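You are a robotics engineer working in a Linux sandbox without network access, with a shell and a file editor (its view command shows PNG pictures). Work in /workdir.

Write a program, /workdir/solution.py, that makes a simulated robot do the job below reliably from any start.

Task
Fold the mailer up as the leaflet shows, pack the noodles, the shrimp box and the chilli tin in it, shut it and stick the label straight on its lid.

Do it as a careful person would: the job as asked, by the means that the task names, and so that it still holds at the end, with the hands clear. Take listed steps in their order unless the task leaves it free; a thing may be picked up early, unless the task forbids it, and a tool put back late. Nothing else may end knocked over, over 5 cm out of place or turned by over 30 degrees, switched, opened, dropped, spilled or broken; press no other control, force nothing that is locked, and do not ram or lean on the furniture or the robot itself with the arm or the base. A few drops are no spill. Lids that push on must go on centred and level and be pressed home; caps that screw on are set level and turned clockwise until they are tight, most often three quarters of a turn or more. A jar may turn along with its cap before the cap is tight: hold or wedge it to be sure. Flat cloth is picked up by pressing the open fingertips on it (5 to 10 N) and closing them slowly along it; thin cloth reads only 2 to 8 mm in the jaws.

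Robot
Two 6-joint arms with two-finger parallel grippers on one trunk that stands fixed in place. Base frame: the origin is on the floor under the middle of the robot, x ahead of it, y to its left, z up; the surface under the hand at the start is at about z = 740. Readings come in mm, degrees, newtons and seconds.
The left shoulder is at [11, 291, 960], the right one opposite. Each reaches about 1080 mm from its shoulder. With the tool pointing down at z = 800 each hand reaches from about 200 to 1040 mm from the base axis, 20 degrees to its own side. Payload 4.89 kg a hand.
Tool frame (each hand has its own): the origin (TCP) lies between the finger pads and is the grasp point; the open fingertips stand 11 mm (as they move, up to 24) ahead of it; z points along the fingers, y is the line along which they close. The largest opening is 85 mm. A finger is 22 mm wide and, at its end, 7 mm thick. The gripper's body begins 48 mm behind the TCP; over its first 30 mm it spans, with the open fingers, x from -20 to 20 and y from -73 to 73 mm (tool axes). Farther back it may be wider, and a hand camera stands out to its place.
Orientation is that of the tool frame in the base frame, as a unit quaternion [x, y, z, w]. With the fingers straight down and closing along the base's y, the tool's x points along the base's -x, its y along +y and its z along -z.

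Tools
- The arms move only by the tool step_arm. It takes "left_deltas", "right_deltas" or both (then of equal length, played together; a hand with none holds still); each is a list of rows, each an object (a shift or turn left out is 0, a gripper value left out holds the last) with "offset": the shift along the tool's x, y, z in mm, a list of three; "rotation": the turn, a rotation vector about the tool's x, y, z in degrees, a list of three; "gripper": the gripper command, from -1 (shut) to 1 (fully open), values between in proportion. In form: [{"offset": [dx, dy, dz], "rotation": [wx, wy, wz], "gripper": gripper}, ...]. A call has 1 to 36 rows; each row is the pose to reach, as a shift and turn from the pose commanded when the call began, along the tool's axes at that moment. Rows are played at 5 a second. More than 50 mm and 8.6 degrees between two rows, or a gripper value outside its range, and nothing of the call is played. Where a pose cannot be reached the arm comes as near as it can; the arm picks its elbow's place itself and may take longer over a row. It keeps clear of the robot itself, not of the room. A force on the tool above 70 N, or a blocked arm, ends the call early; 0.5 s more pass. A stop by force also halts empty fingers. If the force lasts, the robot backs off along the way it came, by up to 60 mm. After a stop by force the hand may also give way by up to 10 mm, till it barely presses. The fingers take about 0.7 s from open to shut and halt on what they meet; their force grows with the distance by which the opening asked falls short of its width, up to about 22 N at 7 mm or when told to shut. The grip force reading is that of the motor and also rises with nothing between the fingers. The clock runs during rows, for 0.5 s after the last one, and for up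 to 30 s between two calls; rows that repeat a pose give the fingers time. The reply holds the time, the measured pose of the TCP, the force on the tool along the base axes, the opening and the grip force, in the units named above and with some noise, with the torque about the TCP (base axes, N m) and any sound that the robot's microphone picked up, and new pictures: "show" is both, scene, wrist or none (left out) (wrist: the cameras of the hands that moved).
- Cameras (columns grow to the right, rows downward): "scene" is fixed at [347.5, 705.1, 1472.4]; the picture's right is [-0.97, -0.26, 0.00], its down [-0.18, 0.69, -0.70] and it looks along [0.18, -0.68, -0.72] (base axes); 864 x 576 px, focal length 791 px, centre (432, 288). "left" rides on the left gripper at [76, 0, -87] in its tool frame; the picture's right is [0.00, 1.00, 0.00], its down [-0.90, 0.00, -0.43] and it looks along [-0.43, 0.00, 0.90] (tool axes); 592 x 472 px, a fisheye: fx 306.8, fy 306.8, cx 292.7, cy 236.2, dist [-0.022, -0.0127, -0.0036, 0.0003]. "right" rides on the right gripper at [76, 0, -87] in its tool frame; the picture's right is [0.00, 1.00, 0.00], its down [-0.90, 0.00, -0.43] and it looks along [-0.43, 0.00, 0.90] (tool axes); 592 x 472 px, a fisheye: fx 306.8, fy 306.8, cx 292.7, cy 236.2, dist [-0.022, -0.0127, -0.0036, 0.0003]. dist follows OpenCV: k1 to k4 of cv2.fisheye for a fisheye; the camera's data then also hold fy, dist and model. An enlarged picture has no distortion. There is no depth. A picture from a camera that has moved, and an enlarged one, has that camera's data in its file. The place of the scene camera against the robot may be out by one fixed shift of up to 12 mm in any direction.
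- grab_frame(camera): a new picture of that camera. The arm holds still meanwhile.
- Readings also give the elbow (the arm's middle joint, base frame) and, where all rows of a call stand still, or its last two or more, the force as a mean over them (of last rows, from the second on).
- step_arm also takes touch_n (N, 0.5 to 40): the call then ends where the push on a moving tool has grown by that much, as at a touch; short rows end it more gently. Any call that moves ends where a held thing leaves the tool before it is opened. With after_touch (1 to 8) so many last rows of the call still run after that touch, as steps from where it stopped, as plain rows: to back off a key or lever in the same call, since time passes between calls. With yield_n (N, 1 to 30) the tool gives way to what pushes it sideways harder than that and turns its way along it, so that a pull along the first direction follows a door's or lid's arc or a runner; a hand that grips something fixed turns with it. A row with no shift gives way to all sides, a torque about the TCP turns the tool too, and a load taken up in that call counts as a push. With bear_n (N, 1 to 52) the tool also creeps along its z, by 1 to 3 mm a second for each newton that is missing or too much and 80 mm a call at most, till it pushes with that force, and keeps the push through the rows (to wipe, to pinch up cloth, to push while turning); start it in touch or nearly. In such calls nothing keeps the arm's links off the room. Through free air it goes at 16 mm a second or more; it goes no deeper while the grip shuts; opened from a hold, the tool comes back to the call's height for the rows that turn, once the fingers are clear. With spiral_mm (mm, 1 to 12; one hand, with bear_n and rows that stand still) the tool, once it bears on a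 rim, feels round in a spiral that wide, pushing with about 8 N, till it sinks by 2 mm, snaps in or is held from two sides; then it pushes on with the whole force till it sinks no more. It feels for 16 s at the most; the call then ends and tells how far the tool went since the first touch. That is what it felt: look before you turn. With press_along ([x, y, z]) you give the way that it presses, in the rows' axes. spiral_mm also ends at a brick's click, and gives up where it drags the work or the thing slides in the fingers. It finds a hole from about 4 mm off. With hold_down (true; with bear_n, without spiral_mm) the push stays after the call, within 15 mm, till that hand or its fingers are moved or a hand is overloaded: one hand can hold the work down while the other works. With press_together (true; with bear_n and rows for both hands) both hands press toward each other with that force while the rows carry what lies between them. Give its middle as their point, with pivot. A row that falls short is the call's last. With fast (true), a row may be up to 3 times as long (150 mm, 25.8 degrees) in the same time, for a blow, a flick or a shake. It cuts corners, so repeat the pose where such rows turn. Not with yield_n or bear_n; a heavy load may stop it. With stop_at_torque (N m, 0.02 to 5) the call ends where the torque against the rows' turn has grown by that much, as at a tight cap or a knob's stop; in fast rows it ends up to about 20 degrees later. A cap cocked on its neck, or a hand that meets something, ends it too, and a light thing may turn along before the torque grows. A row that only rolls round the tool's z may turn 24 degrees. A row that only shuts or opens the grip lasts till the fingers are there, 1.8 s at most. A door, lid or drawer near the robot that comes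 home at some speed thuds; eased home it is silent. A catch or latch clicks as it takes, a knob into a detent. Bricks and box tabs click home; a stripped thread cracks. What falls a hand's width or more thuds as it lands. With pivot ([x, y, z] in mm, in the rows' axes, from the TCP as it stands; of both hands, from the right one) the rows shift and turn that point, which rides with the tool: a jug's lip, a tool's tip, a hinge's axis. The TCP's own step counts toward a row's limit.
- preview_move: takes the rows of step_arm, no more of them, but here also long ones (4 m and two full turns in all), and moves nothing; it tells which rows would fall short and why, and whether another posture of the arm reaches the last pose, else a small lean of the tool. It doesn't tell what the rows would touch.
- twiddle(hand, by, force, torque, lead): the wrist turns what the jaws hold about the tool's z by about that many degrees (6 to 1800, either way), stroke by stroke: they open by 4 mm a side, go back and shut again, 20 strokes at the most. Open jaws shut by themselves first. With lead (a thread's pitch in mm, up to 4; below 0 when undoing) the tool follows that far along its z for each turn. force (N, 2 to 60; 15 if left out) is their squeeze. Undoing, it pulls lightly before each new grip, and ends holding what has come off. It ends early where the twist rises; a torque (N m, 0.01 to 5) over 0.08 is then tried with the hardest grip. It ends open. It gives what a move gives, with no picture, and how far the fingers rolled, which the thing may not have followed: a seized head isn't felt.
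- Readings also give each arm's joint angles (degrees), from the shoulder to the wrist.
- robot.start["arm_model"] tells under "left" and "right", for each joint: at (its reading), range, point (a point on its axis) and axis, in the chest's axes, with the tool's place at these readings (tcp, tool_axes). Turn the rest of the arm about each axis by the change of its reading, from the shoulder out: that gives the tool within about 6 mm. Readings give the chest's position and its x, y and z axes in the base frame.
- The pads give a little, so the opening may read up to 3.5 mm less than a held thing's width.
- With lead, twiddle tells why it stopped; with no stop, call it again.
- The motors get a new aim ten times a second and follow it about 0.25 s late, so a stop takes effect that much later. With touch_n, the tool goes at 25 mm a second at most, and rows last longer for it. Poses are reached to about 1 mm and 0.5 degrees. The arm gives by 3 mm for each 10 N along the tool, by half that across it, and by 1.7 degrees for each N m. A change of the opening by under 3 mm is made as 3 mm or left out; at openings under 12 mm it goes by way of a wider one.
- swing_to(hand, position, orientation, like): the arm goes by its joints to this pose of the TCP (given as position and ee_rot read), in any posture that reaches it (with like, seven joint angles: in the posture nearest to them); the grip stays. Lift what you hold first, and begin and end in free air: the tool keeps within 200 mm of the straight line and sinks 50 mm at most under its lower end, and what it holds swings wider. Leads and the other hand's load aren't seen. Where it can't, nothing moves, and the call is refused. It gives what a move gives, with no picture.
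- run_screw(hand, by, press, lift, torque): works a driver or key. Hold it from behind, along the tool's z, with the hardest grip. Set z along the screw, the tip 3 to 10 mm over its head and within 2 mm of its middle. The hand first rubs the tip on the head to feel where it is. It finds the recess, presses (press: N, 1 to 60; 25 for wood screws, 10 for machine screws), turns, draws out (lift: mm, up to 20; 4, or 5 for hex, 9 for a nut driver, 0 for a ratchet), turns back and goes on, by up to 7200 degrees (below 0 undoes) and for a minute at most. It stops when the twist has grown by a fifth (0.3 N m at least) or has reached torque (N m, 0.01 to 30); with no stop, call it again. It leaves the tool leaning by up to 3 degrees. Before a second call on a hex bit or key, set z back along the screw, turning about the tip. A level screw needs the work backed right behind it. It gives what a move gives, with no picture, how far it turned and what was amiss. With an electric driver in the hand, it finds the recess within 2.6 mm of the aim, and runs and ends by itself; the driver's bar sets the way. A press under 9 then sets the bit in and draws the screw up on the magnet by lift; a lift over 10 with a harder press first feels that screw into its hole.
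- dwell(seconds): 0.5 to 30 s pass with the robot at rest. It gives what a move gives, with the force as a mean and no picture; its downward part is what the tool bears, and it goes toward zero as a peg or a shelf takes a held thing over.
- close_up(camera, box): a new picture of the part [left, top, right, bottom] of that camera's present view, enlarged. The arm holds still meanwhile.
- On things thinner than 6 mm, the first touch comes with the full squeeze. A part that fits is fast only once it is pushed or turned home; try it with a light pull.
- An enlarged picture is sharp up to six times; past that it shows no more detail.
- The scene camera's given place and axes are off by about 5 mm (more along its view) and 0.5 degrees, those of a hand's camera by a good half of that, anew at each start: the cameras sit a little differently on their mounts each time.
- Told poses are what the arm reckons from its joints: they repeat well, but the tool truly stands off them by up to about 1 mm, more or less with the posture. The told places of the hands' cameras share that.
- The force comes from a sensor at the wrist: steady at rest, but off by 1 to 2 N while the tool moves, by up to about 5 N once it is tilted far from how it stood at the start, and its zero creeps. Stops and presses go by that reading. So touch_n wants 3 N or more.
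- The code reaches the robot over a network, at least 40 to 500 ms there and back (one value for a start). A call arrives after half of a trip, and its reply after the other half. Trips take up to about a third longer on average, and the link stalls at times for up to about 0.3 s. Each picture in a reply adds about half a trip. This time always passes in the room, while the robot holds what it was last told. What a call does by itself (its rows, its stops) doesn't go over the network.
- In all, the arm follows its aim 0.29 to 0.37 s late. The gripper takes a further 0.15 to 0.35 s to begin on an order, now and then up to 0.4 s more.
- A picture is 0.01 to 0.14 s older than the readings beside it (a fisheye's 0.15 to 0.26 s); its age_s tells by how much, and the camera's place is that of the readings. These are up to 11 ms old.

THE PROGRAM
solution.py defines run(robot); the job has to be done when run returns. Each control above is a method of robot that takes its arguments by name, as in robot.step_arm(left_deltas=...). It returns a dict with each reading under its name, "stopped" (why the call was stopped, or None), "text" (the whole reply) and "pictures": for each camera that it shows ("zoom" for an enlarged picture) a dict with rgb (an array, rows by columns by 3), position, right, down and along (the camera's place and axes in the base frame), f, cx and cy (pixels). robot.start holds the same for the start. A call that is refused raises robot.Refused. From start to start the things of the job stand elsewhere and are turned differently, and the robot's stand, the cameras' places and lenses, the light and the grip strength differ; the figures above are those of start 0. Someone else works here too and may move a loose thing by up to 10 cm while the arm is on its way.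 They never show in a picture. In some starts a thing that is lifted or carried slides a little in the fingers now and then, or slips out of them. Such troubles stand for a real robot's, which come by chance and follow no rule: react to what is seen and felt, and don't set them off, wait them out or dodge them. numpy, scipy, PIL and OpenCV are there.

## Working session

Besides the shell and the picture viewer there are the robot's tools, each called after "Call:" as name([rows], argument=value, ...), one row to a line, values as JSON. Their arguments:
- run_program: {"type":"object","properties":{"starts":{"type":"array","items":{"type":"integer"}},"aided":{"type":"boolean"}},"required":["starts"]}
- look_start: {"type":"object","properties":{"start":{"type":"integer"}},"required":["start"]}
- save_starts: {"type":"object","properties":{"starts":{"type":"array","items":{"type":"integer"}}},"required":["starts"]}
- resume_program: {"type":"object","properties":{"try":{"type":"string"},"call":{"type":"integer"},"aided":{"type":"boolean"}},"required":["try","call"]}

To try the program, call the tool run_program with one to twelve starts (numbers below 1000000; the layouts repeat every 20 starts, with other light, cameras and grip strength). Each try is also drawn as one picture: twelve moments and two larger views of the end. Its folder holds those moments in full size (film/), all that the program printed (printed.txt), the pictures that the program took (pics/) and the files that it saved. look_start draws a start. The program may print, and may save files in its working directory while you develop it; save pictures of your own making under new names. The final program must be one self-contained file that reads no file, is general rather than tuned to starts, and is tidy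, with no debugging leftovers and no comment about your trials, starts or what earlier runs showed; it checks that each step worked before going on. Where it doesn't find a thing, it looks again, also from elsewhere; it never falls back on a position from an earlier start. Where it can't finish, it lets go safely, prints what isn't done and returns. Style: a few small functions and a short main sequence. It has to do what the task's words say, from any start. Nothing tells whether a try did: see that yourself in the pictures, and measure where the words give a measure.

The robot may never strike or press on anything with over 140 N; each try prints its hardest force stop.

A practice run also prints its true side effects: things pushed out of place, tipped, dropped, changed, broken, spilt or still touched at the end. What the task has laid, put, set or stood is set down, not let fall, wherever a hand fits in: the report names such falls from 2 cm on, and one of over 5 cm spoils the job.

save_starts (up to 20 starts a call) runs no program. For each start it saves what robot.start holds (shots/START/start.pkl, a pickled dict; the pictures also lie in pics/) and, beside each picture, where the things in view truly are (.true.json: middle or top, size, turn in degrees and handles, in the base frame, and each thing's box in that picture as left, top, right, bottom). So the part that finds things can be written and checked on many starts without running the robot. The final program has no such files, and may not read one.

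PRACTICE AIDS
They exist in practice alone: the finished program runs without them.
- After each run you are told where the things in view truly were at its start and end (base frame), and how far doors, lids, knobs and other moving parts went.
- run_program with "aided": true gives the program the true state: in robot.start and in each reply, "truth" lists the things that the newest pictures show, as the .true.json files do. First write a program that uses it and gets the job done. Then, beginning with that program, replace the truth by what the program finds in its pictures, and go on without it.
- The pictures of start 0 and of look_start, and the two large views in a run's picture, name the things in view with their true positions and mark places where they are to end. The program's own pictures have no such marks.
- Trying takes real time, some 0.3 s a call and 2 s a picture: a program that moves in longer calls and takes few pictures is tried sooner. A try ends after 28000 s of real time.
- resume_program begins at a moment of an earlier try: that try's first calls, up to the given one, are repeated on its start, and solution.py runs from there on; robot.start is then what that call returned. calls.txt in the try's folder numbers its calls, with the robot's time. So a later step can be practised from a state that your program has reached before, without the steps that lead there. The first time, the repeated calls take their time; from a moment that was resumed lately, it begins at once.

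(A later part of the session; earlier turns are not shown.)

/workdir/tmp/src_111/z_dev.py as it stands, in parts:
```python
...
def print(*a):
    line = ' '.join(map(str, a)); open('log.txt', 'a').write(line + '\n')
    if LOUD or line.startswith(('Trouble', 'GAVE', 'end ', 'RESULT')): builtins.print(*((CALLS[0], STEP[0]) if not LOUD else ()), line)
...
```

```bash
cd /workdir && sed -n 930,1380p solution.py
```

```text
    below = B @ under_side(side, 28, 0, 12)
    arms.go(side, *(B @ under_side(side, angle) for angle in (90, 75, 60, 45)), below, back(below, 75),
            pushed(58, 250), pushed(58), *map(pushed, (66, 71, 77, 82, 88, 93, 85, 77)), pushed(77, 250),
            back(below, 75), below, *(B @ under_side(side, angle) for angle in np.linspace(35, 80, 7)))


def roll_side(arms, B, side):
    """Rolls the inner wall over the ears with the open hand, and presses its tabs into their slots."""
    def rolled(angle):
        R = tilted(np.interp(angle, [30, 135], [0, -30]), side * np.interp(angle, [0, 60], [20, 0]), -X)
        P = placed(f'{NAME[side]} inner wall', side_folds(side, 90, angle))
        point = apply(P, [np.interp(angle, [30, 135], [-5, 5]), side * 230, -1.5])
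        corners = np.array([[x, -side * y, 11] for x in (-11, 11) for y in (42.5, 49.5)]) @ R.T
        return B @ pose(point - corners[np.argmax(corners @ P[:3, 2])] * [0, 1, 1] - 11 * R[0, 2] * X, R)

    def astride(v, h):
        return B @ tips_at((22, side * v, h), tilted(-30, 0, -X))

    clicks = arms.clicks
    arms.go(side, rolled(45), step=15)
    arms.grip(side, 85, 1)
    arms.go(side, *map(rolled, range(60, 136, 15)), astride(94.7, 28))
    arms.go(-side, shift(B @ about(-61.3 * X, 4 * Y) @ inverse(B) @ arms.goal[-side], -Z))
    for newtons in (45, 52, 52, 52):
        arms.go(side, astride(94.7, 20))
        arms.grip(side, 26, 1)
        arms.go(side, *(astride(v, h) for v, h in ((99, 24), (102, 28), (105, 32), (105, 35))), step=3, rest=1)
        arms.go(side, astride(95, 35), grip=0, rest=3)
        arms.grip(side, 24, 1)
        arms.go(side, astride(95, 23), rest=1)
        arms.grip(side, 0, 3)
        arms.bear(side, newtons, 10)
        arms.bear(side, newtons, 14, grip=13)
        arms.go(side, shift(arms.at(side), Z), grip=40, rest=2)
        if arms.clicks > clicks:
            return arms.rise(side, 80)
    raise Failed(f'the {NAME[side]} tabs do not click in')


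def fold_side(arms, box, side, x, y):
    """Turns in the ears of one side and locks its double wall over them."""
    if is_locked(box, side):
        return
    lead_mailer(arms, box, -side, x, y)
    stand_by(arms, box, side)
    B = inspect(arms, box, [side])
    for end in (1, -1):
        fold_ear(arms, box, side, end)
    box.aims = side_folds(side, 45)
    raise_side(arms, B, side)
    if not is_locked(box, -side):
        nudge_lid(arms, B, side)
    roll_side(arms, B, side)
    box.update(side_folds(side, 90, 180))
    box.aims = {'back wall': 89, 'front wall': 90}
    arms.let_go(-side)
    stand_by(arms, box, LEFT, RIGHT)
    inspect(arms, box, NAME)


# ---------------------------------------------------------------- packing

# How far under its width each of the goods is gripped; the shrimp box is a light carton.
SQUEEZE = {'noodles': 5, 'shrimp box': 3.5, 'chilli tin': 5}
# How high over their underside the fingertips end.
TIPS = 3
# The opening of the hand that holds the tray down; wider jaws splay under the load.
STANCE = 46


def place_tray(arms, box, x, y):
    lead_mailer(arms, box, RIGHT, x, y)
    arms.let_go(RIGHT)
    stand_by(arms, box, LEFT, RIGHT)
    inspect(arms, box, NAME)


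def steady(arms, box, side):
    """Holds the tray down by the top of a side wall, unless that hand does so already."""
    stance = (-18, side * 102, 72), tilted(0, side * 25, side * Y), STANCE
    if gap(arms.at(side), frame_of(box) @ tips_at(*stance))[0] > 12:
        stand_by(arms, box, -side)
        hold_mailer(arms, box, side, *stance, 35)
        inspect(arms, box, [-side])


def finger_room(arms, name, thing):
    """How much is free before and behind one of the goods, up to its neighbours on the board."""
    view, near = arms.look(RIGHT), [-99, 99]
    for other in GOODS.keys() - arms.lifted - {name}:
        depth, width, _ = GOODS[other][0]
        arms.seen[other] = spot_good(other, view) or arms.seen[other]
        rim, _ = rim_of(mirrored([(-depth / 2, width / 2), (depth / 2, width / 2)]))
        near += [u for u, v, _ in apply(inverse(thing) @ thing_frame(arms.seen[other]), rim) if abs(v) < 15]
    near = np.array(near)
    return np.array([-near[near < 0].max(), near[near >= 0].min()]) - GOODS[name][0][0] / 2


def draw(arms, name, thing, goal):
    """Presses lightly on top of one of the goods with the shut right hand, and slides it from its frame to another."""
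    arms.hold_down(RIGHT, thing @ tips_at(GOODS[name][0][2] * Z, tilted(-2, 0, -Y)), 6, above=45)
    arms.press({RIGHT: [goal @ inverse(thing) @ arms.goal[RIGHT]]}, 6, step=3, rest=2)
    arms.rise(RIGHT, 20)


def single_out(arms, name):
    """Looks at one of the goods from the side that has no glare, and returns its frame.

    Where a neighbour leaves no room for a finger, it is first drawn away from that."""
    def look():
        return look_closely(arms, name, lambda x, y: pose((x, min(y + 170, -100), CLEAR), DOWN), 72)

    thing = look()
    before, behind = finger_room(arms, name, thing)
    way = np.clip((behind - before) / 2, min(0, behind - 37), max(0, 37 - before))
    if abs(way) < 5:
        return thing
    arms.travel({RIGHT: thing @ tips_at(70 * Z, tilted(0, 0, -Y))}, grip=0)
    draw(arms, name, thing, thing @ pose(way * X))
    return look()


def holds(arms, name):
    return arms.get(RIGHT, 'grasp_force') > 1.5 and abs(arms.get(RIGHT, 'grip_width') - GOODS[name][0][0]) < 5


def clasp(arms, name):
    """Closes the right hand gently on one of the goods. Returns whether it is held."""
    for play in (4, 0.5, -SQUEEZE[name]):
        arms.grip(RIGHT, GOODS[name][0][0] + play)
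    return holds(arms, name)


def pick(arms, box, name):
    """Takes one of the goods with the right hand, which first feels for what that lies on."""
    thing = single_out(arms, name)
    if gap(thing, frame_of(box))[0] < 120:
        raise Failed(f'the {name} has come to lie on the tray')
    on_board = thing @ tips_at((0, 0, 0), tilted(0, 0, -Y), 72)
    arms.travel({RIGHT: shift(on_board, 30 * Z)})
    arms.go(RIGHT, shift(on_board, (TABLE - BOARD - 3) * Z), step=4, touch_n=5)
    floor = arms.at(RIGHT)[2, 3] - on_board[2, 3]
    if floor > 5:
        raise Failed(f'a finger came down on something beside the {name}')
    grip = shift(on_board, (floor + TIPS + finger_reach(GOODS[name][0][0]) - finger_reach(72)) * Z)
    arms.go(RIGHT, grip)
    if not clasp(arms, name):
        raise Failed(f'the fingers have missed the {name}')
    arms.lifted.add(name)
    return grip


def carried(box, name, u, v, h):
    """The right hand when it holds one of the goods at this place of the mailer's frame."""
    return frame_of(box) @ tips_at((u, v, h + TIPS), tilted(-2, 0, -Y), GOODS[name][0][0])


def spot_in_tray(arms, box, name, floor):
    """Looks straight into the tray for one of the goods."""
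    arms.travel({RIGHT: shift(watch_pose(box, RIGHT), (-20, 150, 0))})
    return spot_good(name, arms.look(RIGHT), TABLE + floor, box)


def retake(arms, box, name, thing):
    """Draws one of the goods that has fallen into the tray to its middle. Returns whether it is gripped there."""
    depth, floor = GOODS[name][0][0], thing['z'] - TABLE
    if name == 'chilli tin' or abs(thing['yaw'] - box['yaw']) > 45:
        thing['yaw'] = box['yaw']
    arms.travel({RIGHT: carried(box, name, -35, -60, 130)}, grip=0)
    arms.go(RIGHT, carried(box, name, -15, 0, 100))
    draw(arms, name, thing_frame(thing), frame_of(box) @ pose((1, 0, floor)))
    arms.go(RIGHT, carried(box, name, 1, 0, floor + 25), grip=depth + 7, rest=2)
    arms.go(RIGHT, carried(box, name, 1, 0, floor), step=3, touch_n=12)
    return clasp(arms, name)


def set_down(arms, box, name, floor, way):
    """Carries one of the goods along a way into the tray, and lowers it till it lies."""
    arms.loads[RIGHT] = name
    arms.go(RIGHT, *way, step=35)
    arms.go(RIGHT, carried(box, name, 1, 0, floor - 2), step=5, touch_n=6)
    if arms.goal[RIGHT][2, 3] - carried(box, name, 1, 0, floor)[2, 3] > 19:
        arms.go(RIGHT, *way[::-1], step=35)
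        raise Failed(f'something keeps the {name} out of the tray')
    arms.loads.clear()
    if not holds(arms, name):
        raise Failed(f'the fingers have lost their hold on the {name}')
    arms.grip(RIGHT, GOODS[name][0][0] + 4)


def pack(arms, box, name, floor):
    """Lays one of the goods in the middle of the tray, on what lies there up to this height."""
    steady(arms, box, LEFT)
    at = partial(carried, box, name)
    fallen = name in arms.lifted and spot_in_tray(arms, box, name, floor)
    if not fallen:
        lifted = shift(pick(arms, box, name), 25 * Z)
        set_down(arms, box, name, floor, [lifted, at(-12, -200, 38), at(-12, -200, 88), at(-12, -60, 88), at(1, 0, 86)])
    elif retake(arms, box, name, fallen):
        set_down(arms, box, name, floor, [at(1, 0, floor + 20)])
    else:
        print(f'The {name} fell into the tray and cannot be taken up again.')
    arms.go(RIGHT, at(1, 0, 88), at(-35, -60, 130))


# ---------------------------------------------------------------- shutting

def fold_wing(arms, box, side):
    """Sweeps a wing forward with one finger, then pinches it flat on the lid; it springs back square."""
    name, R = f'{NAME[side]} wing', tilted(0, side * 54, side * Y)
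    steady(arms, box, -side)
    B = frame_of(box)

    def swept(angle, clear=0):
        P = placed(name, {'back wall': 90, 'lid': np.interp(angle, [0, 20, 50, 90], [0, 7, 7, 2]), name: angle})
        u, v = np.interp(angle, [40, 90], [182.5, 189.5]), np.interp(angle, [40, 90], [137, 129])
        finger = np.interp(angle, [0, 45, 90], [42.5, 39, 36.5]) * X + 11 * R[:, 0]
        return B @ tips_at(apply(P, [u, side * v, -1.5 - clear]) + finger, R, 60)

    def at(u, v):
        return B @ tips_at((u, side * v, 128), R, 60)

    arms.travel({side: back(swept(0, 8), 70)}, grip=60)
    arms.go(side, swept(0, 8))
    box.aims = {name: 94}
    arms.go(side, *map(swept, range(10, 91, 10)), at(50, 80), at(55, 68), at(58.5, 58), step=15)
    arms.grip(side, 0, 4)
    arms.grip(side, 70, 1)
    arms.go(side, at(50, 75), at(45, 110), shift(at(45, 170), 40 * Z), step=30)
    stand_by(arms, box, LEFT, RIGHT)
    inspect(arms, box, NAME)
    if box[name] < 80:
        raise Failed(f'the {name} does not stay folded')


def lid_folds(slope, flap=0):
    return {'back wall': 90, 'lid': 90 - slope, 'flap': flap}


def crease_flap(arms, box):
    """Pinches the flap and bends it forward, so that it leans out over the tray."""
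    steady(arms, box, RIGHT)

    def bent(slope, flap):
        P = placed('flap', lid_folds(slope, flap))
        R = pointing(-spin(15 * P[:3, 2]) @ P[:3, 0], Y)
        return frame_of(box) @ tips_at(apply(P, [292.5, 10, 0]), R)

    start = 90 - box.get('lid', 0), box.get('flap', 0)
    arms.travel({LEFT: back(bent(*start), 50)}, grip=50)
    arms.pinch(LEFT, bent(*start))
    box.aims = {'lid': 0, 'flap': 39}
    arms.go(LEFT, *(bent(90 + min(flap / 3, 20), flap) for flap in np.linspace(start[1], 82, 13)), rest=2)
    arms.go(LEFT, bent(100, 65), bent(92, 55))
    arms.let_go(LEFT, 40)
    stand_by(arms, box, LEFT)
    inspect(arms, box, [LEFT])
    if box['flap'] < 25:
        raise Failed('the flap does not stay bent')


CUP = 52


def finger_on(name, folds, u, lean, end):
    """The left hand, open by CUP, with its front (-1) or rear (1) fingertip on the outside of a panel."""
    P, R = placed(name, folds), tilted(-lean, 4, Y)
    way = end * np.sign(R[0, 1])
    corners = np.array([[x * a, way * (CUP / 2 + y), z] for x, y, z in ((11, 0, 0), (11, 6.5, 0), (7, 12.5, -6))
                        for a in (-1, 1)]) @ R.T
    lowest = corners[np.argmax(corners @ P[:3, 2])]
    return tips_at(apply(P, [u, 25, -1.5]) - lowest * [1, 0, 1], R, CUP)


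def shut_lid(arms, box):
    """Cups the flap and the lid in the open hand, tucks the flap behind the front wall, and presses."""
    steady(arms, box, RIGHT)
    B = frame_of(box)

    def cupped(slope, flap):
        lean = np.degrees(np.arcsin((43 * np.sin(np.radians(flap)) + 2) / CUP)) - slope
        return B @ finger_on('flap', lid_folds(slope, flap), 297.5, max(lean, 0), -1)

    slopes = 85, 76, 68, 60, 53, 47, 41, 26
    flaps = 52, 66, 80, 93, 104, 112, 116, 116
    first = min(85, 90 - box['lid'] - 4)
    arms.travel({LEFT: shift(cupped(first, box['flap']), (15, 0, 25))}, grip=CUP)
    box.aims = {'lid': 55, 'flap': 50}
    arms.go(LEFT, *(cupped(s, np.interp(s, slopes[::-1], flaps[::-1])) for s in np.linspace(first, 26, 24)), step=8)
    arms.go(LEFT, *(B @ finger_on('lid', lid_folds(slope), 134.5 + u, 25, 1)
                    for slope, u in ((24, 80), (20, 92), (12, 100), (2, 104))), step=8)
    arms.bear(LEFT, 12)
    arms.rise(LEFT, 90)
    arms.travel({side: B @ pose((0, side * 200, 200), tilted(0, side * 20, side * Y)) for side in NAME},
                z=TABLE + 200, grip=85)
    outcomes = [box | {'lid': lid, 'flap': flap} for lid, flap in ((91, 88), (82, 92), (72, 98), (55, 50))]
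    box.update(fit_mailer([arms.look(side) for side in NAME], outcomes, {}))
    box.aims = {}
    if box['lid'] < 85:
        raise Failed('the lid does not stay shut')


# ---------------------------------------------------------------- labelling

LABEL_ON_LID = level(-1, -22, 75, 0)


def label_grip(turn, dip=35):
    """The left hand, turned to come from the left, on the label's near left corner, which it bends up by dip."""
    aside = np.sin(np.radians(turn))
    flat = tips_at((-26.3 - 11 * aside, 30 - 4 * aside, 0), spin(-turn * Z) @ pointing(X, -Y))
    return about(-15.3 * X, dip * Y) @ flat


def take_label(arms):
    """Pinches the label where it juts out, and rolls it off the feeder from its left edge. Returns the hand's turn."""
    L = look_closely(arms, 'label', lambda x, y: pose((x - 20, y + 15, FEEDER + 110), tilted(0, 0, -Y)), 38)

    def way(turn):
        stages = [(-24, 60, 0), (-24, 0, 0), *((0, 0, roll) for roll in range(0, 25, 4)), (0, 8, 24), (0, 22, 0)]
        return [L @ shift(about(15.3 * Y, roll * X) @ label_grip(turn), (u, 0, h)) for u, h, roll in stages]

    turn = next((t for t in (0, 30, 45, 60, 75) if arms.reaches(LEFT, way(t))), None)
    if turn is None:
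        raise Failed('the label is out of reach')
    above, before, grip, *peel = way(turn)
    arms.fly({LEFT: above})
    arms.go(LEFT, before, step=20)
    if arms.go(LEFT, grip, step=5, touch_n=6):
        raise Failed('the fingers do not get round the label')
    arms.grip(LEFT, 0, 3)
    arms.loads[LEFT] = 'label'
    arms.go(LEFT, *peel, step=2)
    arms.go(LEFT, shift(grip, 90 * Z), step=15)
    return turn


def lay_label(arms, L, turn):
    """Sets the far edge of the hanging label on the lid, and swings the rest down about that edge."""
    def held(height):
        ahead = 61.3 - np.sqrt(61.3 ** 2 - min(height, 47) ** 2)
        return L @ shift(label_grip(turn, np.interp(height, [1, 36], [55, 35])), (ahead, 0, height))

    for T in (arms.goal[LEFT], held(90)):
        arms.fly({LEFT: shift(T, max(0, 570 - T[0, 3]) * X)})
    arms.go(LEFT, held(90), held(70))
    arms.go(LEFT, *map(held, (54, 47, 42, 36, 30, 23, 15, 5, 1)), step=5, rest=1)
    arms.loads.clear()
    arms.let_go(RIGHT, STANCE)
    arms.travel({RIGHT: L @ tips_at((5, -25, 50), tilted(0, -35, -Y))}, z=TABLE + 140, grip=0)
    arms.hold_down(RIGHT, L @ tips_at((5, -5, 3), tilted(0, -35, -Y)), 12)
    arms.grip(LEFT, 12, 3)
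    arms.go(LEFT, back(held(1), 30), step=3)
    arms.go(LEFT, back(held(1), 70), step=8)


def label_on_lid(arms, box, side):
    """The label, if a hand's camera sees it at about its place on the lid."""
    L = frame_of(box) @ LABEL_ON_LID
    return settle_label(arms.look(side), {'x': L[0, 3], 'y': L[1, 3], 'z': L[2, 3], 'yaw': box['yaw']})


def put_label(arms, box):
    steady(arms, box, RIGHT)
    if not label_on_lid(arms, box, LEFT):
        lay_label(arms, frame_of(box) @ LABEL_ON_LID, take_label(arms))
    stand_by(arms, box, LEFT)


def smooth_label(arms, box):
    """Presses the label down all over with the shut right hand, and checks that it lies straight."""
    for u, v in product((-31, 0, 31), (-31, 0, 31)):
        tips = frame_of(box) @ LABEL_ON_LID @ tips_at((u, v, 0), tilted(0, -10, -Y))
        arms.go(RIGHT, raised(arms.goal[RIGHT], tips[2, 3] + 20), shift(tips, 20 * Z), shift(tips, 8 * Z), grip=0)
        arms.go(RIGHT, shift(tips, -5 * Z), step=4, touch_n=8)
    stand_by(arms, box, RIGHT)
    label = label_on_lid(arms, box, RIGHT) or label_on_lid(arms, box, LEFT)
    if not label or abs(label['yaw'] - box['yaw']) > 5:
        raise Failed('the label is not seen straight on the lid')


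# ---------------------------------------------------------------- the job

TRIES = 4


def retreat(arms):
    """Sets down what a hand carries, lets go and draws both hands clear, last the one that bears down."""
    for side in sorted(NAME, key=lambda side: arms.get(side, 'contact_force')[2]):
        with suppress(Failed):
            if arms.loads.pop(side, None) in GOODS:
                arms.go(side, shift(arms.goal[side], -150 * Z), step=5, touch_n=5)
            if arms.goal[side][2, 3] < CLEAR:
                arms.let_go(side, np.clip(arms.get(side, 'grip_width') + 4, 24, 85))
                arms.go(side, raised(arms.goal[side], CLEAR))


def attempt(arms, box, step, *arguments):
    """Does a step; if it fails, lets go, sees how the mailer stands now and tries again."""
    for tries in range(1, TRIES + 1):
        try:
            if tries > 1 and box:
                stand_by(arms, box, LEFT, RIGHT)
                inspect(arms, box, NAME)
            return step(arms, box, *arguments)
        except Failed as trouble:
            print(f'Trouble: {trouble}.')
            retreat(arms)
            if tries == TRIES:
                raise


def plan(edge, low, high):
    """The steps of the job, given the table's edge and the range of y that is free."""
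    middle = (low + high) / 2
    x, y = max(edge + 120, 470), min(low + 290, middle + 25)
    return {
        'fold the front wall': (fold_front, edge, y),
        'fold the back wall': (fold_back, x),
        'fold the right side': (fold_side, RIGHT, x, y),
        'fold the left side': (fold_side, LEFT, x, min(0, high - 395)),
        'place the tray': (place_tray, max(edge + 140, 500), middle),
        'pack the noodles': (pack, 'noodles', 3),
        'pack the shrimp box': (pack, 'shrimp box', 20),
        'pack the chilli tin': (pack, 'chilli tin', 36),
        'fold the right wing': (fold_wing, RIGHT),
        'fold the left wing': (fold_wing, LEFT),
        'crease the flap': (crease_flap,),
        'shut the lid': (shut_lid,),
        'put the label on': (put_label,),
        'smooth the label': (smooth_label,),
    }


def run(robot):
    arms, box = Arms(robot), Mailer()
    steps = plan(0, 0, 0)
    try:
        steps = plan(*attempt(arms, box, survey))
        for name in list(steps):
            attempt(arms, box, *steps[name])
            del steps[name]
    except (Failed, robot.Refused) as trouble:
        retreat(arms)
        print(f"Stopped, as {trouble}. Not done: {', '.join(steps)}.")
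```

```bash
cd /workdir && cat build.py && python - <<'E'
import re,glob
for f in sorted(glob.glob('src/[a-j]_*.py')):
    s=open(f).read()
    t=s.rstrip('\n')+'\n'
    if t!=s:
        print('trimmed',f); open(f,'w').write(t)
E
python build.py final && python - <<'E'
import re
s=open('/workdir/solution.py').read()
print(len(re.findall(r'\n{4,}',s)), len(s.splitlines()))
E
python -m pyflakes solution.py 2>&1 | head; python -c "import solution; print('ok')"; md5sum solution.py
```

```text
"build.py final | build.py STEPS [run_dir call] : STEPS is a python expression"
import sys,glob,os
src='\n\n'.join(open(f).read() for f in sorted(glob.glob('/workdir/src/[a-y]_*.py')))
if sys.argv[1]!='final':
    res=None
    if len(sys.argv)>3:
        res=[r for r in map(eval,open(glob.glob(f'/workdir/runs/{sys.argv[2]}*/states.txt')[0])) if r[0]<=int(sys.argv[3])][-1]; res=(int(sys.argv[3]),*res[1:])
    src+='\n\n'+open('/workdir/src/z_dev.py').read()+f'\nSTEPS = {list(eval(sys.argv[1]))}\nRESUME = {res!r}\n'
    if os.path.exists('/workdir/src/zz_extra.py'): src+=open('/workdir/src/zz_extra.py').read()
compile(src,'solution.py','exec'); open('/workdir/solution.py','w').write(src); print(len(src.split('\n')),'lines')
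trimmed src/a_geometry.py
trimmed src/b_mailer.py
1371 lines
0 1370
python3.13: No module named pyflakes
ok
c472ab65314d3b0a8f49ac12f2632a53  solution.py
```

Call:
run_program(starts=[180,181,182,183,184,185,186,187,188,189,190,191])

```text
start 180: the program ran to its end; ended at 719 s after 333 calls; force stops 0; side effects: none; picture: runs/120_start180/film.png
truly, at the start (base frame, mm): mailer middle [443.0, -2.0, 741.0], turned -93.0 degrees; noodles middle [568.0, -365.0, 758.0], turned -83.0 degrees; mailer inside top [447.0, -2.0, 743.0], turned -93.0 degrees; shrimp box middle [480.0, -368.0, 758.0], turned -88.0 degrees; chilli tin middle [393.0, -381.0, 758.0], turned -85.0 degrees; label middle [518.0, 290.0, 815.0], turned -57.0 degrees; mailer left back ear middle [547.0, 115.0, 741.0], turned to 0.0 degrees (shut 90.0, open 0.0); mailer left outer wall middle [451.0, 133.0, 741.0], turned to 0.0 degrees (shut 90.0, open 0.0); mailer left wall top middle [453.0, 173.0, 741.0], turned to 0.0 degrees (shut 90.0, open 0.0); label feeder middle [549.0, 310.0, 777.0], turned -57.0 degrees; mailer left lid wing middle [644.0, 101.0, 741.0], turned to 0.0 degrees (shut 90.0, open 0.0); mailer left inner wall middle [455.0, 212.0, 741.0], turned to 0.0 degrees (shut 90.0, open 0.0); goods board middle [480.0, -373.0, 745.0], turned -85.0 degrees; mailer back wall middle [541.0, -8.0, 741.0], turned to -0.0 degrees (shut 90.0, open 0.0); mailer lid middle [637.0, -13.0, 741.0], turned to -0.0 degrees (shut 90.0, open 0.0); mailer left front ear middle [354.0, 126.0, 741.0], turned to -0.0 degrees (shut 90.0, open 0.0)
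truly, at the end (base frame, mm): label middle [502.0, -47.0, 814.0], turned -90.0 degrees; mailer right wall top middle [502.0, -120.0, 814.0], turned to 93.1 degrees (shut 90.0, open 0.0); mailer left wall top middle [501.0, 71.0, 814.0], turned to 93.2 degrees (shut 90.0, open 0.0); mailer right lid wing middle [504.0, -110.0, 785.0], turned to 93.4 degrees (shut 90.0, open 0.0); mailer left lid wing middle [503.0, 61.0, 785.0], turned to 93.3 degrees (shut 90.0, open 0.0); mailer right outer wall middle [502.0, -123.0, 778.0], turned to 89.6 degrees (shut 90.0, open 0.0); mailer right inner wall middle [502.0, -116.0, 778.0], turned to 86.4 degrees (shut 90.0, open 0.0); mailer left outer wall middle [501.0, 74.0, 778.0], turned to 89.6 degrees (shut 90.0, open 0.0); mailer lid middle [502.0, -25.0, 812.0], turned to 91.5 degrees (shut 90.0, open 0.0); mailer left inner wall middle [501.0, 67.0, 778.0], turned to 86.3 degrees (shut 90.0, open 0.0); label feeder middle [549.0, 310.0, 777.0], turned -56.0 degrees; mailer front wall middle [440.0, -25.0, 778.0], turned to 89.4 degrees (shut 90.0, open 0.0); mailer back wall middle [563.0, -24.0, 778.0], turned to 90.7 degrees (shut 90.0, open 0.0); mailer tuck flap middle [443.0, -25.0, 777.0], turned to 88.1 degrees (shut 90.0, open 0.0); goods board middle [480.0, -373.0, 745.0], turned -85.0 degrees
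truly, parts that move: mailer left back ear turns from 90 (shut) to 0 (open) degrees: 0 at the start, -47.4 to 171.8 on the way, 89.6 at the end; mailer left outer wall turns from 90 (shut) to 0 (open) degrees: 0 at the start, -1.1 to 90.3 on the way, 89.6 at the end; mailer left wall top turns from 90 (shut) to 0 (open) degrees: 0 at the start, 0 to 99.2 on the way, 93.2 at the end; mailer left lid wing turns from 90 (shut) to 0 (open) degrees: 0 at the start, -0.5 to 172 on the way, 93.3 at the end; mailer left inner wall turns from 90 (shut) to 0 (open) degrees: 0 at the start, 0 to 109.9 on the way, 86.3 at the end; mailer back wall turns from 90 (shut) to 0 (open) degrees: -0 at the start, -0 to 153.6 on the way, 90.7 at the end; mailer lid turns from 90 (shut) to 0 (open) degrees: -0 at the start, -12.1 to 91.5 on the way, 91.5 at the end; mailer left front ear turns from 90 (shut) to 0 (open) degrees: -0 at the start, -70.6 to 165.3 on the way, 89.6 at the end

start 181: the program ran to its end; ended at 820 s after 342 calls; force stops 0; side effects: none; picture: runs/120_start181/film.png
truly, at the start (base frame, mm): mailer middle [505.0, 11.0, 741.0], turned -70.0 degrees; noodles middle [692.0, -310.0, 758.0], turned -64.0 degrees; mailer inside top [509.0, 13.0, 743.0], turned -70.0 degrees; shrimp box middle [610.0, -341.0, 758.0], turned -69.0 degrees; chilli tin middle [532.0, -382.0, 758.0], turned -66.0 degrees; label middle [640.0, 369.0, 815.0], turned -105.0 degrees; mailer left lid wing middle [648.0, 187.0, 741.0], turned to 0.0 degrees (shut 90.0, open 0.0); mailer lid middle [687.0, 79.0, 741.0], turned to -0.0 degrees (shut 90.0, open 0.0); mailer tuck flap middle [774.0, 112.0, 741.0], turned to -0.0 degrees (shut 90.0, open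 0.0); label feeder middle [676.0, 359.0, 777.0], turned -105.0 degrees; mailer left back ear middle [553.0, 160.0, 741.0], turned to 0.0 degrees (shut 90.0, open 0.0); mailer back wall middle [597.0, 46.0, 741.0], turned to -0.0 degrees (shut 90.0, open 0.0); mailer right lid wing middle [727.0, -28.0, 741.0], turned to 0.0 degrees (shut 90.0, open 0.0); goods board middle [612.0, -346.0, 745.0], turned -66.0 degrees; mailer left outer wall middle [458.0, 138.0, 741.0], turned to 0.0 degrees (shut 90.0, open 0.0); mailer left wall top middle [444.0, 175.0, 741.0], turned to 0.0 degrees (shut 90.0, open 0.0)
truly, at the end (base frame, mm): mailer middle [527.0, 30.0, 741.0], turned -90.0 degrees; label middle [530.0, 8.0, 814.0], turned -90.0 degrees; mailer right wall top middle [528.0, -65.0, 814.0], turned to 93.1 degrees (shut 90.0, open 0.0); mailer left wall top middle [527.0, 126.0, 814.0], turned to 93.1 degrees (shut 90.0, open 0.0); mailer right lid wing middle [529.0, -55.0, 785.0], turned to 94.0 degrees (shut 90.0, open 0.0); mailer right outer wall middle [528.0, -68.0, 778.0], turned to 89.6 degrees (shut 90.0, open 0.0); mailer left outer wall middle [527.0, 129.0, 778.0], turned to 89.6 degrees (shut 90.0, open 0.0); mailer left inner wall middle [527.0, 122.0, 778.0], turned to 86.3 degrees (shut 90.0, open 0.0); mailer lid middle [528.0, 30.0, 812.0], turned to 91.5 degrees (shut 90.0, open 0.0); mailer back wall middle [588.0, 31.0, 778.0], turned to 90.7 degrees (shut 90.0, open 0.0); mailer front wall middle [465.0, 30.0, 778.0], turned to 89.4 degrees (shut 90.0, open 0.0); mailer tuck flap middle [469.0, 30.0, 777.0], turned to 88.1 degrees (shut 90.0, open 0.0); label feeder middle [676.0, 359.0, 777.0], turned -105.0 degrees; goods board middle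 [614.0, -345.0, 745.0], turned -66.0 degrees
truly, parts that move: mailer left lid wing turns from 90 (shut) to 0 (open) degrees: 0 at the start, -1.4 to 172 on the way, 94.2 at the end; mailer lid turns from 90 (shut) to 0 (open) degrees: -0 at the start, -13.1 to 91.5 on the way, 91.5 at the end; mailer tuck flap turns from 90 (shut) to 0 (open) degrees: -0 at the start, -0 to 117.1 on the way, 88.1 at the end; mailer left back ear turns from 90 (shut) to 0 (open) degrees: 0 at the start, -48.1 to 170.7 on the way, 89.6 at the end; mailer back wall turns from 90 (shut) to 0 (open) degrees: -0 at the start, -0 to 153.7 on the way, 90.7 at the end; mailer right lid wing turns from 90 (shut) to 0 (open) degrees: 0 at the start, 0 to 172 on the way, 94 at the end; mailer left outer wall turns from 90 (shut) to 0 (open) degrees: 0 at the start, 0 to 90.3 on the way, 89.6 at the end; mailer left wall top turns from 90 (shut) to 0 (open) degrees: 0 at the start, 0 to 99.6 on the way, 93.1 at the end

start 182: the program ran to its end; ended at 877 s after 341 calls; force stops 0; side effects: none; picture: runs/120_start182/film.png
truly, at the start (base frame, mm): mailer middle [464.0, 38.0, 741.0], turned -69.0 degrees; noodles middle [641.0, -309.0, 758.0], turned -67.0 degrees; mailer inside top [468.0, 39.0, 743.0], turned -69.0 degrees; shrimp box middle [557.0, -335.0, 758.0], turned -72.0 degrees; chilli tin middle [477.0, -371.0, 758.0], turned -69.0 degrees; label middle [588.0, 420.0, 815.0], turned -83.0 degrees; mailer left back ear middle [509.0, 187.0, 741.0], turned to 0.0 degrees (shut 90.0, open 0.0); goods board middle [559.0, -340.0, 745.0], turned -69.0 degrees; mailer left lid wing middle [603.0, 215.0, 741.0], turned to 0.0 degrees (shut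 90.0, open 0.0); mailer back wall middle [555.0, 74.0, 741.0], turned to -0.0 degrees (shut 90.0, open 0.0); mailer left outer wall middle [415.0, 163.0, 741.0], turned to 0.0 degrees (shut 90.0, open 0.0); mailer left wall top middle [400.0, 201.0, 741.0], turned to 0.0 degrees (shut 90.0, open 0.0); mailer lid middle [645.0, 109.0, 741.0], turned to -0.0 degrees (shut 90.0, open 0.0); mailer left inner wall middle [386.0, 237.0, 741.0], turned to 0.0 degrees (shut 90.0, open 0.0); mailer tuck flap middle [731.0, 143.0, 741.0], turned to -0.0 degrees (shut 90.0, open 0.0); mailer left front ear middle [329.0, 117.0, 741.0], turned to -0.0 degrees (shut 90.0, open 0.0)
truly, at the end (base frame, mm): mailer middle [501.0, 71.0, 741.0], turned -89.0 degrees; label middle [504.0, 50.0, 814.0], turned -89.0 degrees; mailer right wall top middle [503.0, -24.0, 814.0], turned to 93.0 degrees (shut 90.0, open 0.0); mailer left wall top middle [499.0, 167.0, 814.0], turned to 93.4 degrees (shut 90.0, open 0.0); mailer right lid wing middle [504.0, -13.0, 785.0], turned to 95.1 degrees (shut 90.0, open 0.0); mailer right outer wall middle [503.0, -27.0, 778.0], turned to 89.6 degrees (shut 90.0, open 0.0); mailer left outer wall middle [499.0, 170.0, 778.0], turned to 89.6 degrees (shut 90.0, open 0.0); mailer lid middle [502.0, 71.0, 812.0], turned to 91.5 degrees (shut 90.0, open 0.0); mailer left inner wall middle [499.0, 163.0, 778.0], turned to 86.0 degrees (shut 90.0, open 0.0); mailer front wall middle [439.0, 70.0, 778.0], turned to 89.4 degrees (shut 90.0, open 0.0); mailer back wall middle [562.0, 73.0, 778.0], turned to 90.7 degrees (shut 90.0, open 0.0); label feeder middle [624.0, 424.0, 777.0], turned -83.0 degrees; goods board middle [559.0, -340.0, 745.0], turned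 -69.0 degrees
truly, parts that move: mailer left back ear turns from 90 (shut) to 0 (open) degrees: 0 at the start, -50.2 to 171.5 on the way, 89.6 at the end; mailer left lid wing turns from 90 (shut) to 0 (open) degrees: 0 at the start, -0.5 to 172 on the way, 94.9 at the end; mailer back wall turns from 90 (shut) to 0 (open) degrees: -0 at the start, -0 to 154.2 on the way, 90.7 at the end; mailer left outer wall turns from 90 (shut) to 0 (open) degrees: 0 at the start, 0 to 90.4 on the way, 89.6 at the end; mailer left wall top turns from 90 (shut) to 0 (open) degrees: 0 at the start, 0 to 99 on the way, 93.4 at the end; mailer lid turns from 90 (shut) to 0 (open) degrees: -0 at the start, -11.8 to 91.5 on the way, 91.5 at the end; mailer left inner wall turns from 90 (shut) to 0 (open) degrees: 0 at the start, 0 to 110.4 on the way, 86 at the end; mailer tuck flap turns from 90 (shut) to 0 (open) degrees: -0 at the start, -0 to 114.1 on the way, 88.1 at the end

start 183: the program ran to its end; ended at 703 s after 336 calls; force stops 0; side effects: none; picture: runs/120_start183/film.png
truly, at the start (base frame, mm): mailer middle [552.0, -31.0, 741.0], turned -62.0 degrees; noodles middle [677.0, -378.0, 758.0], turned -87.0 degrees; mailer inside top [556.0, -30.0, 743.0], turned -62.0 degrees; shrimp box middle [589.0, -375.0, 758.0], turned -92.0 degrees; chilli tin middle [501.0, -381.0, 758.0], turned -89.0 degrees; label middle [631.0, 338.0, 815.0], turned -124.0 degrees; mailer back wall middle [638.0, 15.0, 741.0], turned to -0.0 degrees (shut 90.0, open 0.0); mailer lid middle [723.0, 61.0, 741.0], turned to -0.0 degrees (shut 90.0, open 0.0); mailer left back ear middle [579.0, 122.0, 741.0], turned to 0.0 degrees (shut 90.0, open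 0.0); mailer left lid wing middle [669.0, 162.0, 741.0], turned to 0.0 degrees (shut 90.0, open 0.0); mailer left outer wall middle [488.0, 87.0, 741.0], turned to 0.0 degrees (shut 90.0, open 0.0); goods board middle [589.0, -380.0, 745.0], turned -89.0 degrees; mailer tuck flap middle [805.0, 105.0, 741.0], turned to -0.0 degrees (shut 90.0, open 0.0); mailer right back ear middle [696.0, -93.0, 741.0], turned to 0.0 degrees (shut 90.0, open 0.0); mailer right lid wing middle [778.0, -39.0, 741.0], turned to 0.0 degrees (shut 90.0, open 0.0); mailer left wall top middle [469.0, 122.0, 741.0], turned to 0.0 degrees (shut 90.0, open 0.0)
truly, at the end (base frame, mm): mailer middle [522.0, -29.0, 741.0], turned -90.0 degrees; label middle [522.0, -50.0, 814.0], turned -90.0 degrees; mailer right wall top middle [523.0, -124.0, 814.0], turned to 93.4 degrees (shut 90.0, open 0.0); mailer left wall top middle [521.0, 66.0, 814.0], turned to 93.2 degrees (shut 90.0, open 0.0); mailer right lid wing middle [524.0, -114.0, 785.0], turned to 93.8 degrees (shut 90.0, open 0.0); mailer left lid wing middle [523.0, 56.0, 785.0], turned to 93.5 degrees (shut 90.0, open 0.0); mailer right outer wall middle [523.0, -127.0, 778.0], turned to 89.6 degrees (shut 90.0, open 0.0); mailer left outer wall middle [521.0, 70.0, 778.0], turned to 89.6 degrees (shut 90.0, open 0.0); mailer right inner wall middle [523.0, -120.0, 778.0], turned to 86.0 degrees (shut 90.0, open 0.0); mailer left inner wall middle [521.0, 63.0, 778.0], turned to 86.2 degrees (shut 90.0, open 0.0); mailer lid middle [522.0, -29.0, 812.0], turned to 91.5 degrees (shut 90.0, open 0.0); mailer back wall middle [583.0, -28.0, 778.0], turned to 90.7 degrees (shut 90.0, open 0.0); mailer front wall middle [460.0,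 -29.0, 778.0], turned to 89.4 degrees (shut 90.0, open 0.0); mailer tuck flap middle [463.0, -29.0, 777.0], turned to 88.1 degrees (shut 90.0, open 0.0); label feeder middle [662.0, 318.0, 777.0], turned -124.0 degrees; goods board middle [589.0, -380.0, 745.0], turned -89.0 degrees
truly, parts that move: mailer back wall turns from 90 (shut) to 0 (open) degrees: -0 at the start, -0 to 153.2 on the way, 90.7 at the end; mailer lid turns from 90 (shut) to 0 (open) degrees: -0 at the start, -12 to 91.5 on the way, 91.5 at the end; mailer left back ear turns from 90 (shut) to 0 (open) degrees: 0 at the start, -46.1 to 171.2 on the way, 89.6 at the end; mailer left lid wing turns from 90 (shut) to 0 (open) degrees: 0 at the start, -1.5 to 172 on the way, 93.5 at the end; mailer left outer wall turns from 90 (shut) to 0 (open) degrees: 0 at the start, 0 to 90.4 on the way, 89.6 at the end; mailer tuck flap turns from 90 (shut) to 0 (open) degrees: -0 at the start, -0 to 112.7 on the way, 88.1 at the end; mailer right back ear turns from 90 (shut) to 0 (open) degrees: 0 at the start, -46.1 to 163.9 on the way, 89.6 at the end; mailer right lid wing turns from 90 (shut) to 0 (open) degrees: 0 at the start, 0 to 172 on the way, 93.8 at the end

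start 184: the program ran to its end; ended at 811 s after 351 calls; force stops 0; side effects: none; picture: runs/120_start184/film.png
truly, at the start (base frame, mm): mailer middle [413.0, 53.0, 741.0], turned -96.0 degrees; noodles middle [555.0, -297.0, 758.0], turned -94.0 degrees; mailer inside top [417.0, 53.0, 743.0], turned -96.0 degrees; shrimp box middle [468.0, -282.0, 758.0], turned -99.0 degrees; chilli tin middle [380.0, -278.0, 758.0], turned -96.0 degrees; label middle [549.0, 434.0, 815.0], turned -58.0 degrees; mailer left back ear middle [522.0, 164.0, 741.0], turned to 0.0 degrees (shut 90.0, open 0.0); mailer left lid wing middle [619.0, 145.0, 741.0], turned to 0.0 degrees (shut 90.0, open 0.0); mailer back wall middle [510.0, 42.0, 741.0], turned to -0.0 degrees (shut 90.0, open 0.0); mailer lid middle [606.0, 32.0, 741.0], turned to -0.0 degrees (shut 90.0, open 0.0); mailer left outer wall middle [428.0, 187.0, 741.0], turned to 0.0 degrees (shut 90.0, open 0.0); mailer left wall top middle [432.0, 227.0, 741.0], turned to 0.0 degrees (shut 90.0, open 0.0); mailer left inner wall middle [436.0, 266.0, 741.0], turned to 0.0 degrees (shut 90.0, open 0.0); mailer tuck flap middle [698.0, 21.0, 741.0], turned to -0.0 degrees (shut 90.0, open 0.0); mailer right back ear middle [495.0, -79.0, 741.0], turned to 0.0 degrees (shut 90.0, open 0.0); mailer right lid wing middle [593.0, -82.0, 741.0], turned to 0.0 degrees (shut 90.0, open 0.0)
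truly, at the end (base frame, mm): mailer middle [502.0, 89.0, 741.0], turned -90.0 degrees; label middle [503.0, 67.0, 814.0], turned -90.0 degrees; mailer right wall top middle [502.0, -6.0, 814.0], turned to 93.2 degrees (shut 90.0, open 0.0); mailer left wall top middle [502.0, 184.0, 814.0], turned to 93.2 degrees (shut 90.0, open 0.0); mailer right lid wing middle [503.0, 4.0, 785.0], turned to 94.5 degrees (shut 90.0, open 0.0); mailer right outer wall middle [502.0, -10.0, 778.0], turned to 89.6 degrees (shut 90.0, open 0.0); mailer left outer wall middle [502.0, 187.0, 778.0], turned to 89.6 degrees (shut 90.0, open 0.0); mailer right inner wall middle [502.0, -3.0, 778.0], turned to 86.2 degrees (shut 90.0, open 0.0); mailer left inner wall middle [502.0, 180.0, 778.0], turned to 86.2 degrees (shut 90.0, open 0.0); mailer lid middle [502.0, 89.0, 812.0], turned to 91.5 degrees (shut 90.0, open 0.0); mailer back wall middle [563.0, 89.0, 778.0], turned to 90.7 degrees (shut 90.0, open 0.0); mailer front wall middle [440.0, 89.0, 778.0], turned to 89.4 degrees (shut 90.0, open 0.0); label feeder middle [580.0, 453.0, 777.0], turned -58.0 degrees; goods board middle [469.0, -287.0, 745.0], turned -96.0 degrees
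truly, parts that move: mailer left back ear turns from 90 (shut) to 0 (open) degrees: 0 at the start, -48.3 to 172 on the way, 89.6 at the end; mailer left lid wing turns from 90 (shut) to 0 (open) degrees: 0 at the start, -1.5 to 172 on the way, 94 at the end; mailer back wall turns from 90 (shut) to 0 (open) degrees: -0 at the start, -0 to 153.8 on the way, 90.7 at the end; mailer lid turns from 90 (shut) to 0 (open) degrees: -0 at the start, -11.3 to 91.5 on the way, 91.5 at the end; mailer left outer wall turns from 90 (shut) to 0 (open) degrees: 0 at the start, 0 to 90.4 on the way, 89.6 at the end; mailer left wall top turns from 90 (shut) to 0 (open) degrees: 0 at the start, 0 to 98.4 on the way, 93.2 at the end; mailer left inner wall turns from 90 (shut) to 0 (open) degrees: 0 at the start, 0 to 105.1 on the way, 86.2 at the end; mailer tuck flap turns from 90 (shut) to 0 (open) degrees: -0 at the start, -0 to 111.4 on the way, 88.1 at the end
Trouble: the card slipped from the fingers.

start 185: the program ran to its end; ended at 746 s after 336 calls; force stops 0; side effects: none; picture: runs/120_start185/film.png
truly, at the start (base frame, mm): mailer middle [508.0, 64.0, 741.0], turned -127.0 degrees; noodles middle [591.0, -301.0, 758.0], turned -89.0 degrees; mailer inside top [511.0, 61.0, 743.0], turned -127.0 degrees; shrimp box middle [503.0, -295.0, 758.0], turned -94.0 degrees; chilli tin middle [415.0, -299.0, 758.0], turned -91.0 degrees; label middle [571.0, 423.0, 815.0], turned -106.0 degrees; label feeder middle [607.0, 413.0, 777.0], turned -106.0 degrees; mailer left inner wall middle [635.0, 236.0, 741.0], turned to 0.0 degrees (shut 90.0, open 0.0); mailer left wall top middle [612.0, 204.0, 741.0], turned to 0.0 degrees (shut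 90.0, open 0.0); mailer left outer wall middle [588.0, 172.0, 741.0], turned to 0.0 degrees (shut 90.0, open 0.0); mailer left front ear middle [503.0, 220.0, 741.0], turned to -0.0 degrees (shut 90.0, open 0.0); goods board middle [503.0, -300.0, 745.0], turned -91.0 degrees; mailer right lid wing middle [596.0, -144.0, 741.0], turned to 0.0 degrees (shut 90.0, open 0.0); mailer left back ear middle [658.0, 105.0, 741.0], turned to 0.0 degrees (shut 90.0, open 0.0); mailer right back ear middle [512.0, -93.0, 741.0], turned to 0.0 degrees (shut 90.0, open 0.0); mailer front wall middle [429.0, 122.0, 741.0], turned to 0.0 degrees (shut 90.0, open 0.0)
truly, at the end (base frame, mm): mailer middle [500.0, 62.0, 741.0], turned -90.0 degrees; label middle [501.0, 40.0, 814.0], turned -90.0 degrees; mailer right wall top middle [501.0, -33.0, 814.0], turned to 93.1 degrees (shut 90.0, open 0.0); mailer left wall top middle [500.0, 158.0, 814.0], turned to 93.3 degrees (shut 90.0, open 0.0); mailer right lid wing middle [503.0, -23.0, 785.0], turned to 93.9 degrees (shut 90.0, open 0.0); mailer left lid wing middle [501.0, 148.0, 785.0], turned to 94.0 degrees (shut 90.0, open 0.0); mailer right outer wall middle [501.0, -36.0, 778.0], turned to 89.6 degrees (shut 90.0, open 0.0); mailer left outer wall middle [499.0, 161.0, 778.0], turned to 89.6 degrees (shut 90.0, open 0.0); mailer right inner wall middle [501.0, -29.0, 778.0], turned to 86.3 degrees (shut 90.0, open 0.0); mailer left inner wall middle [500.0, 154.0, 778.0], turned to 86.1 degrees (shut 90.0, open 0.0); mailer lid middle [501.0, 62.0, 812.0], turned to 91.5 degrees (shut 90.0, open 0.0); mailer back wall middle [561.0, 63.0, 778.0], turned to 90.7 degrees (shut 90.0, open 0.0); mailer front wall middle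 [438.0, 62.0, 778.0], turned to 89.4 degrees (shut 90.0, open 0.0); label feeder middle [607.0, 413.0, 777.0], turned -106.0 degrees; goods board middle [503.0, -300.0, 745.0], turned -91.0 degrees
truly, parts that move: mailer left inner wall turns from 90 (shut) to 0 (open) degrees: 0 at the start, 0 to 109.7 on the way, 86.1 at the end; mailer left wall top turns from 90 (shut) to 0 (open) degrees: 0 at the start, 0 to 98.1 on the way, 93.3 at the end; mailer left outer wall turns from 90 (shut) to 0 (open) degrees: 0 at the start, 0 to 90.3 on the way, 89.6 at the end; mailer left front ear turns from 90 (shut) to 0 (open) degrees: -0 at the start, -70.4 to 168 on the way, 89.6 at the end; mailer right lid wing turns from 90 (shut) to 0 (open) degrees: 0 at the start, 0 to 172 on the way, 93.9 at the end; mailer left back ear turns from 90 (shut) to 0 (open) degrees: 0 at the start, -50.6 to 171.4 on the way, 89.6 at the end; mailer right back ear turns from 90 (shut) to 0 (open) degrees: 0 at the start, -50.6 to 162.8 on the way, 89.6 at the end; mailer front wall turns from 90 (shut) to 0 (open) degrees: 0 at the start, 0 to 159 on the way, 89.4 at the end

start 186: the program ran to its end; ended at 841 s after 336 calls; force stops 0; side effects: none; picture: runs/120_start186/film.png
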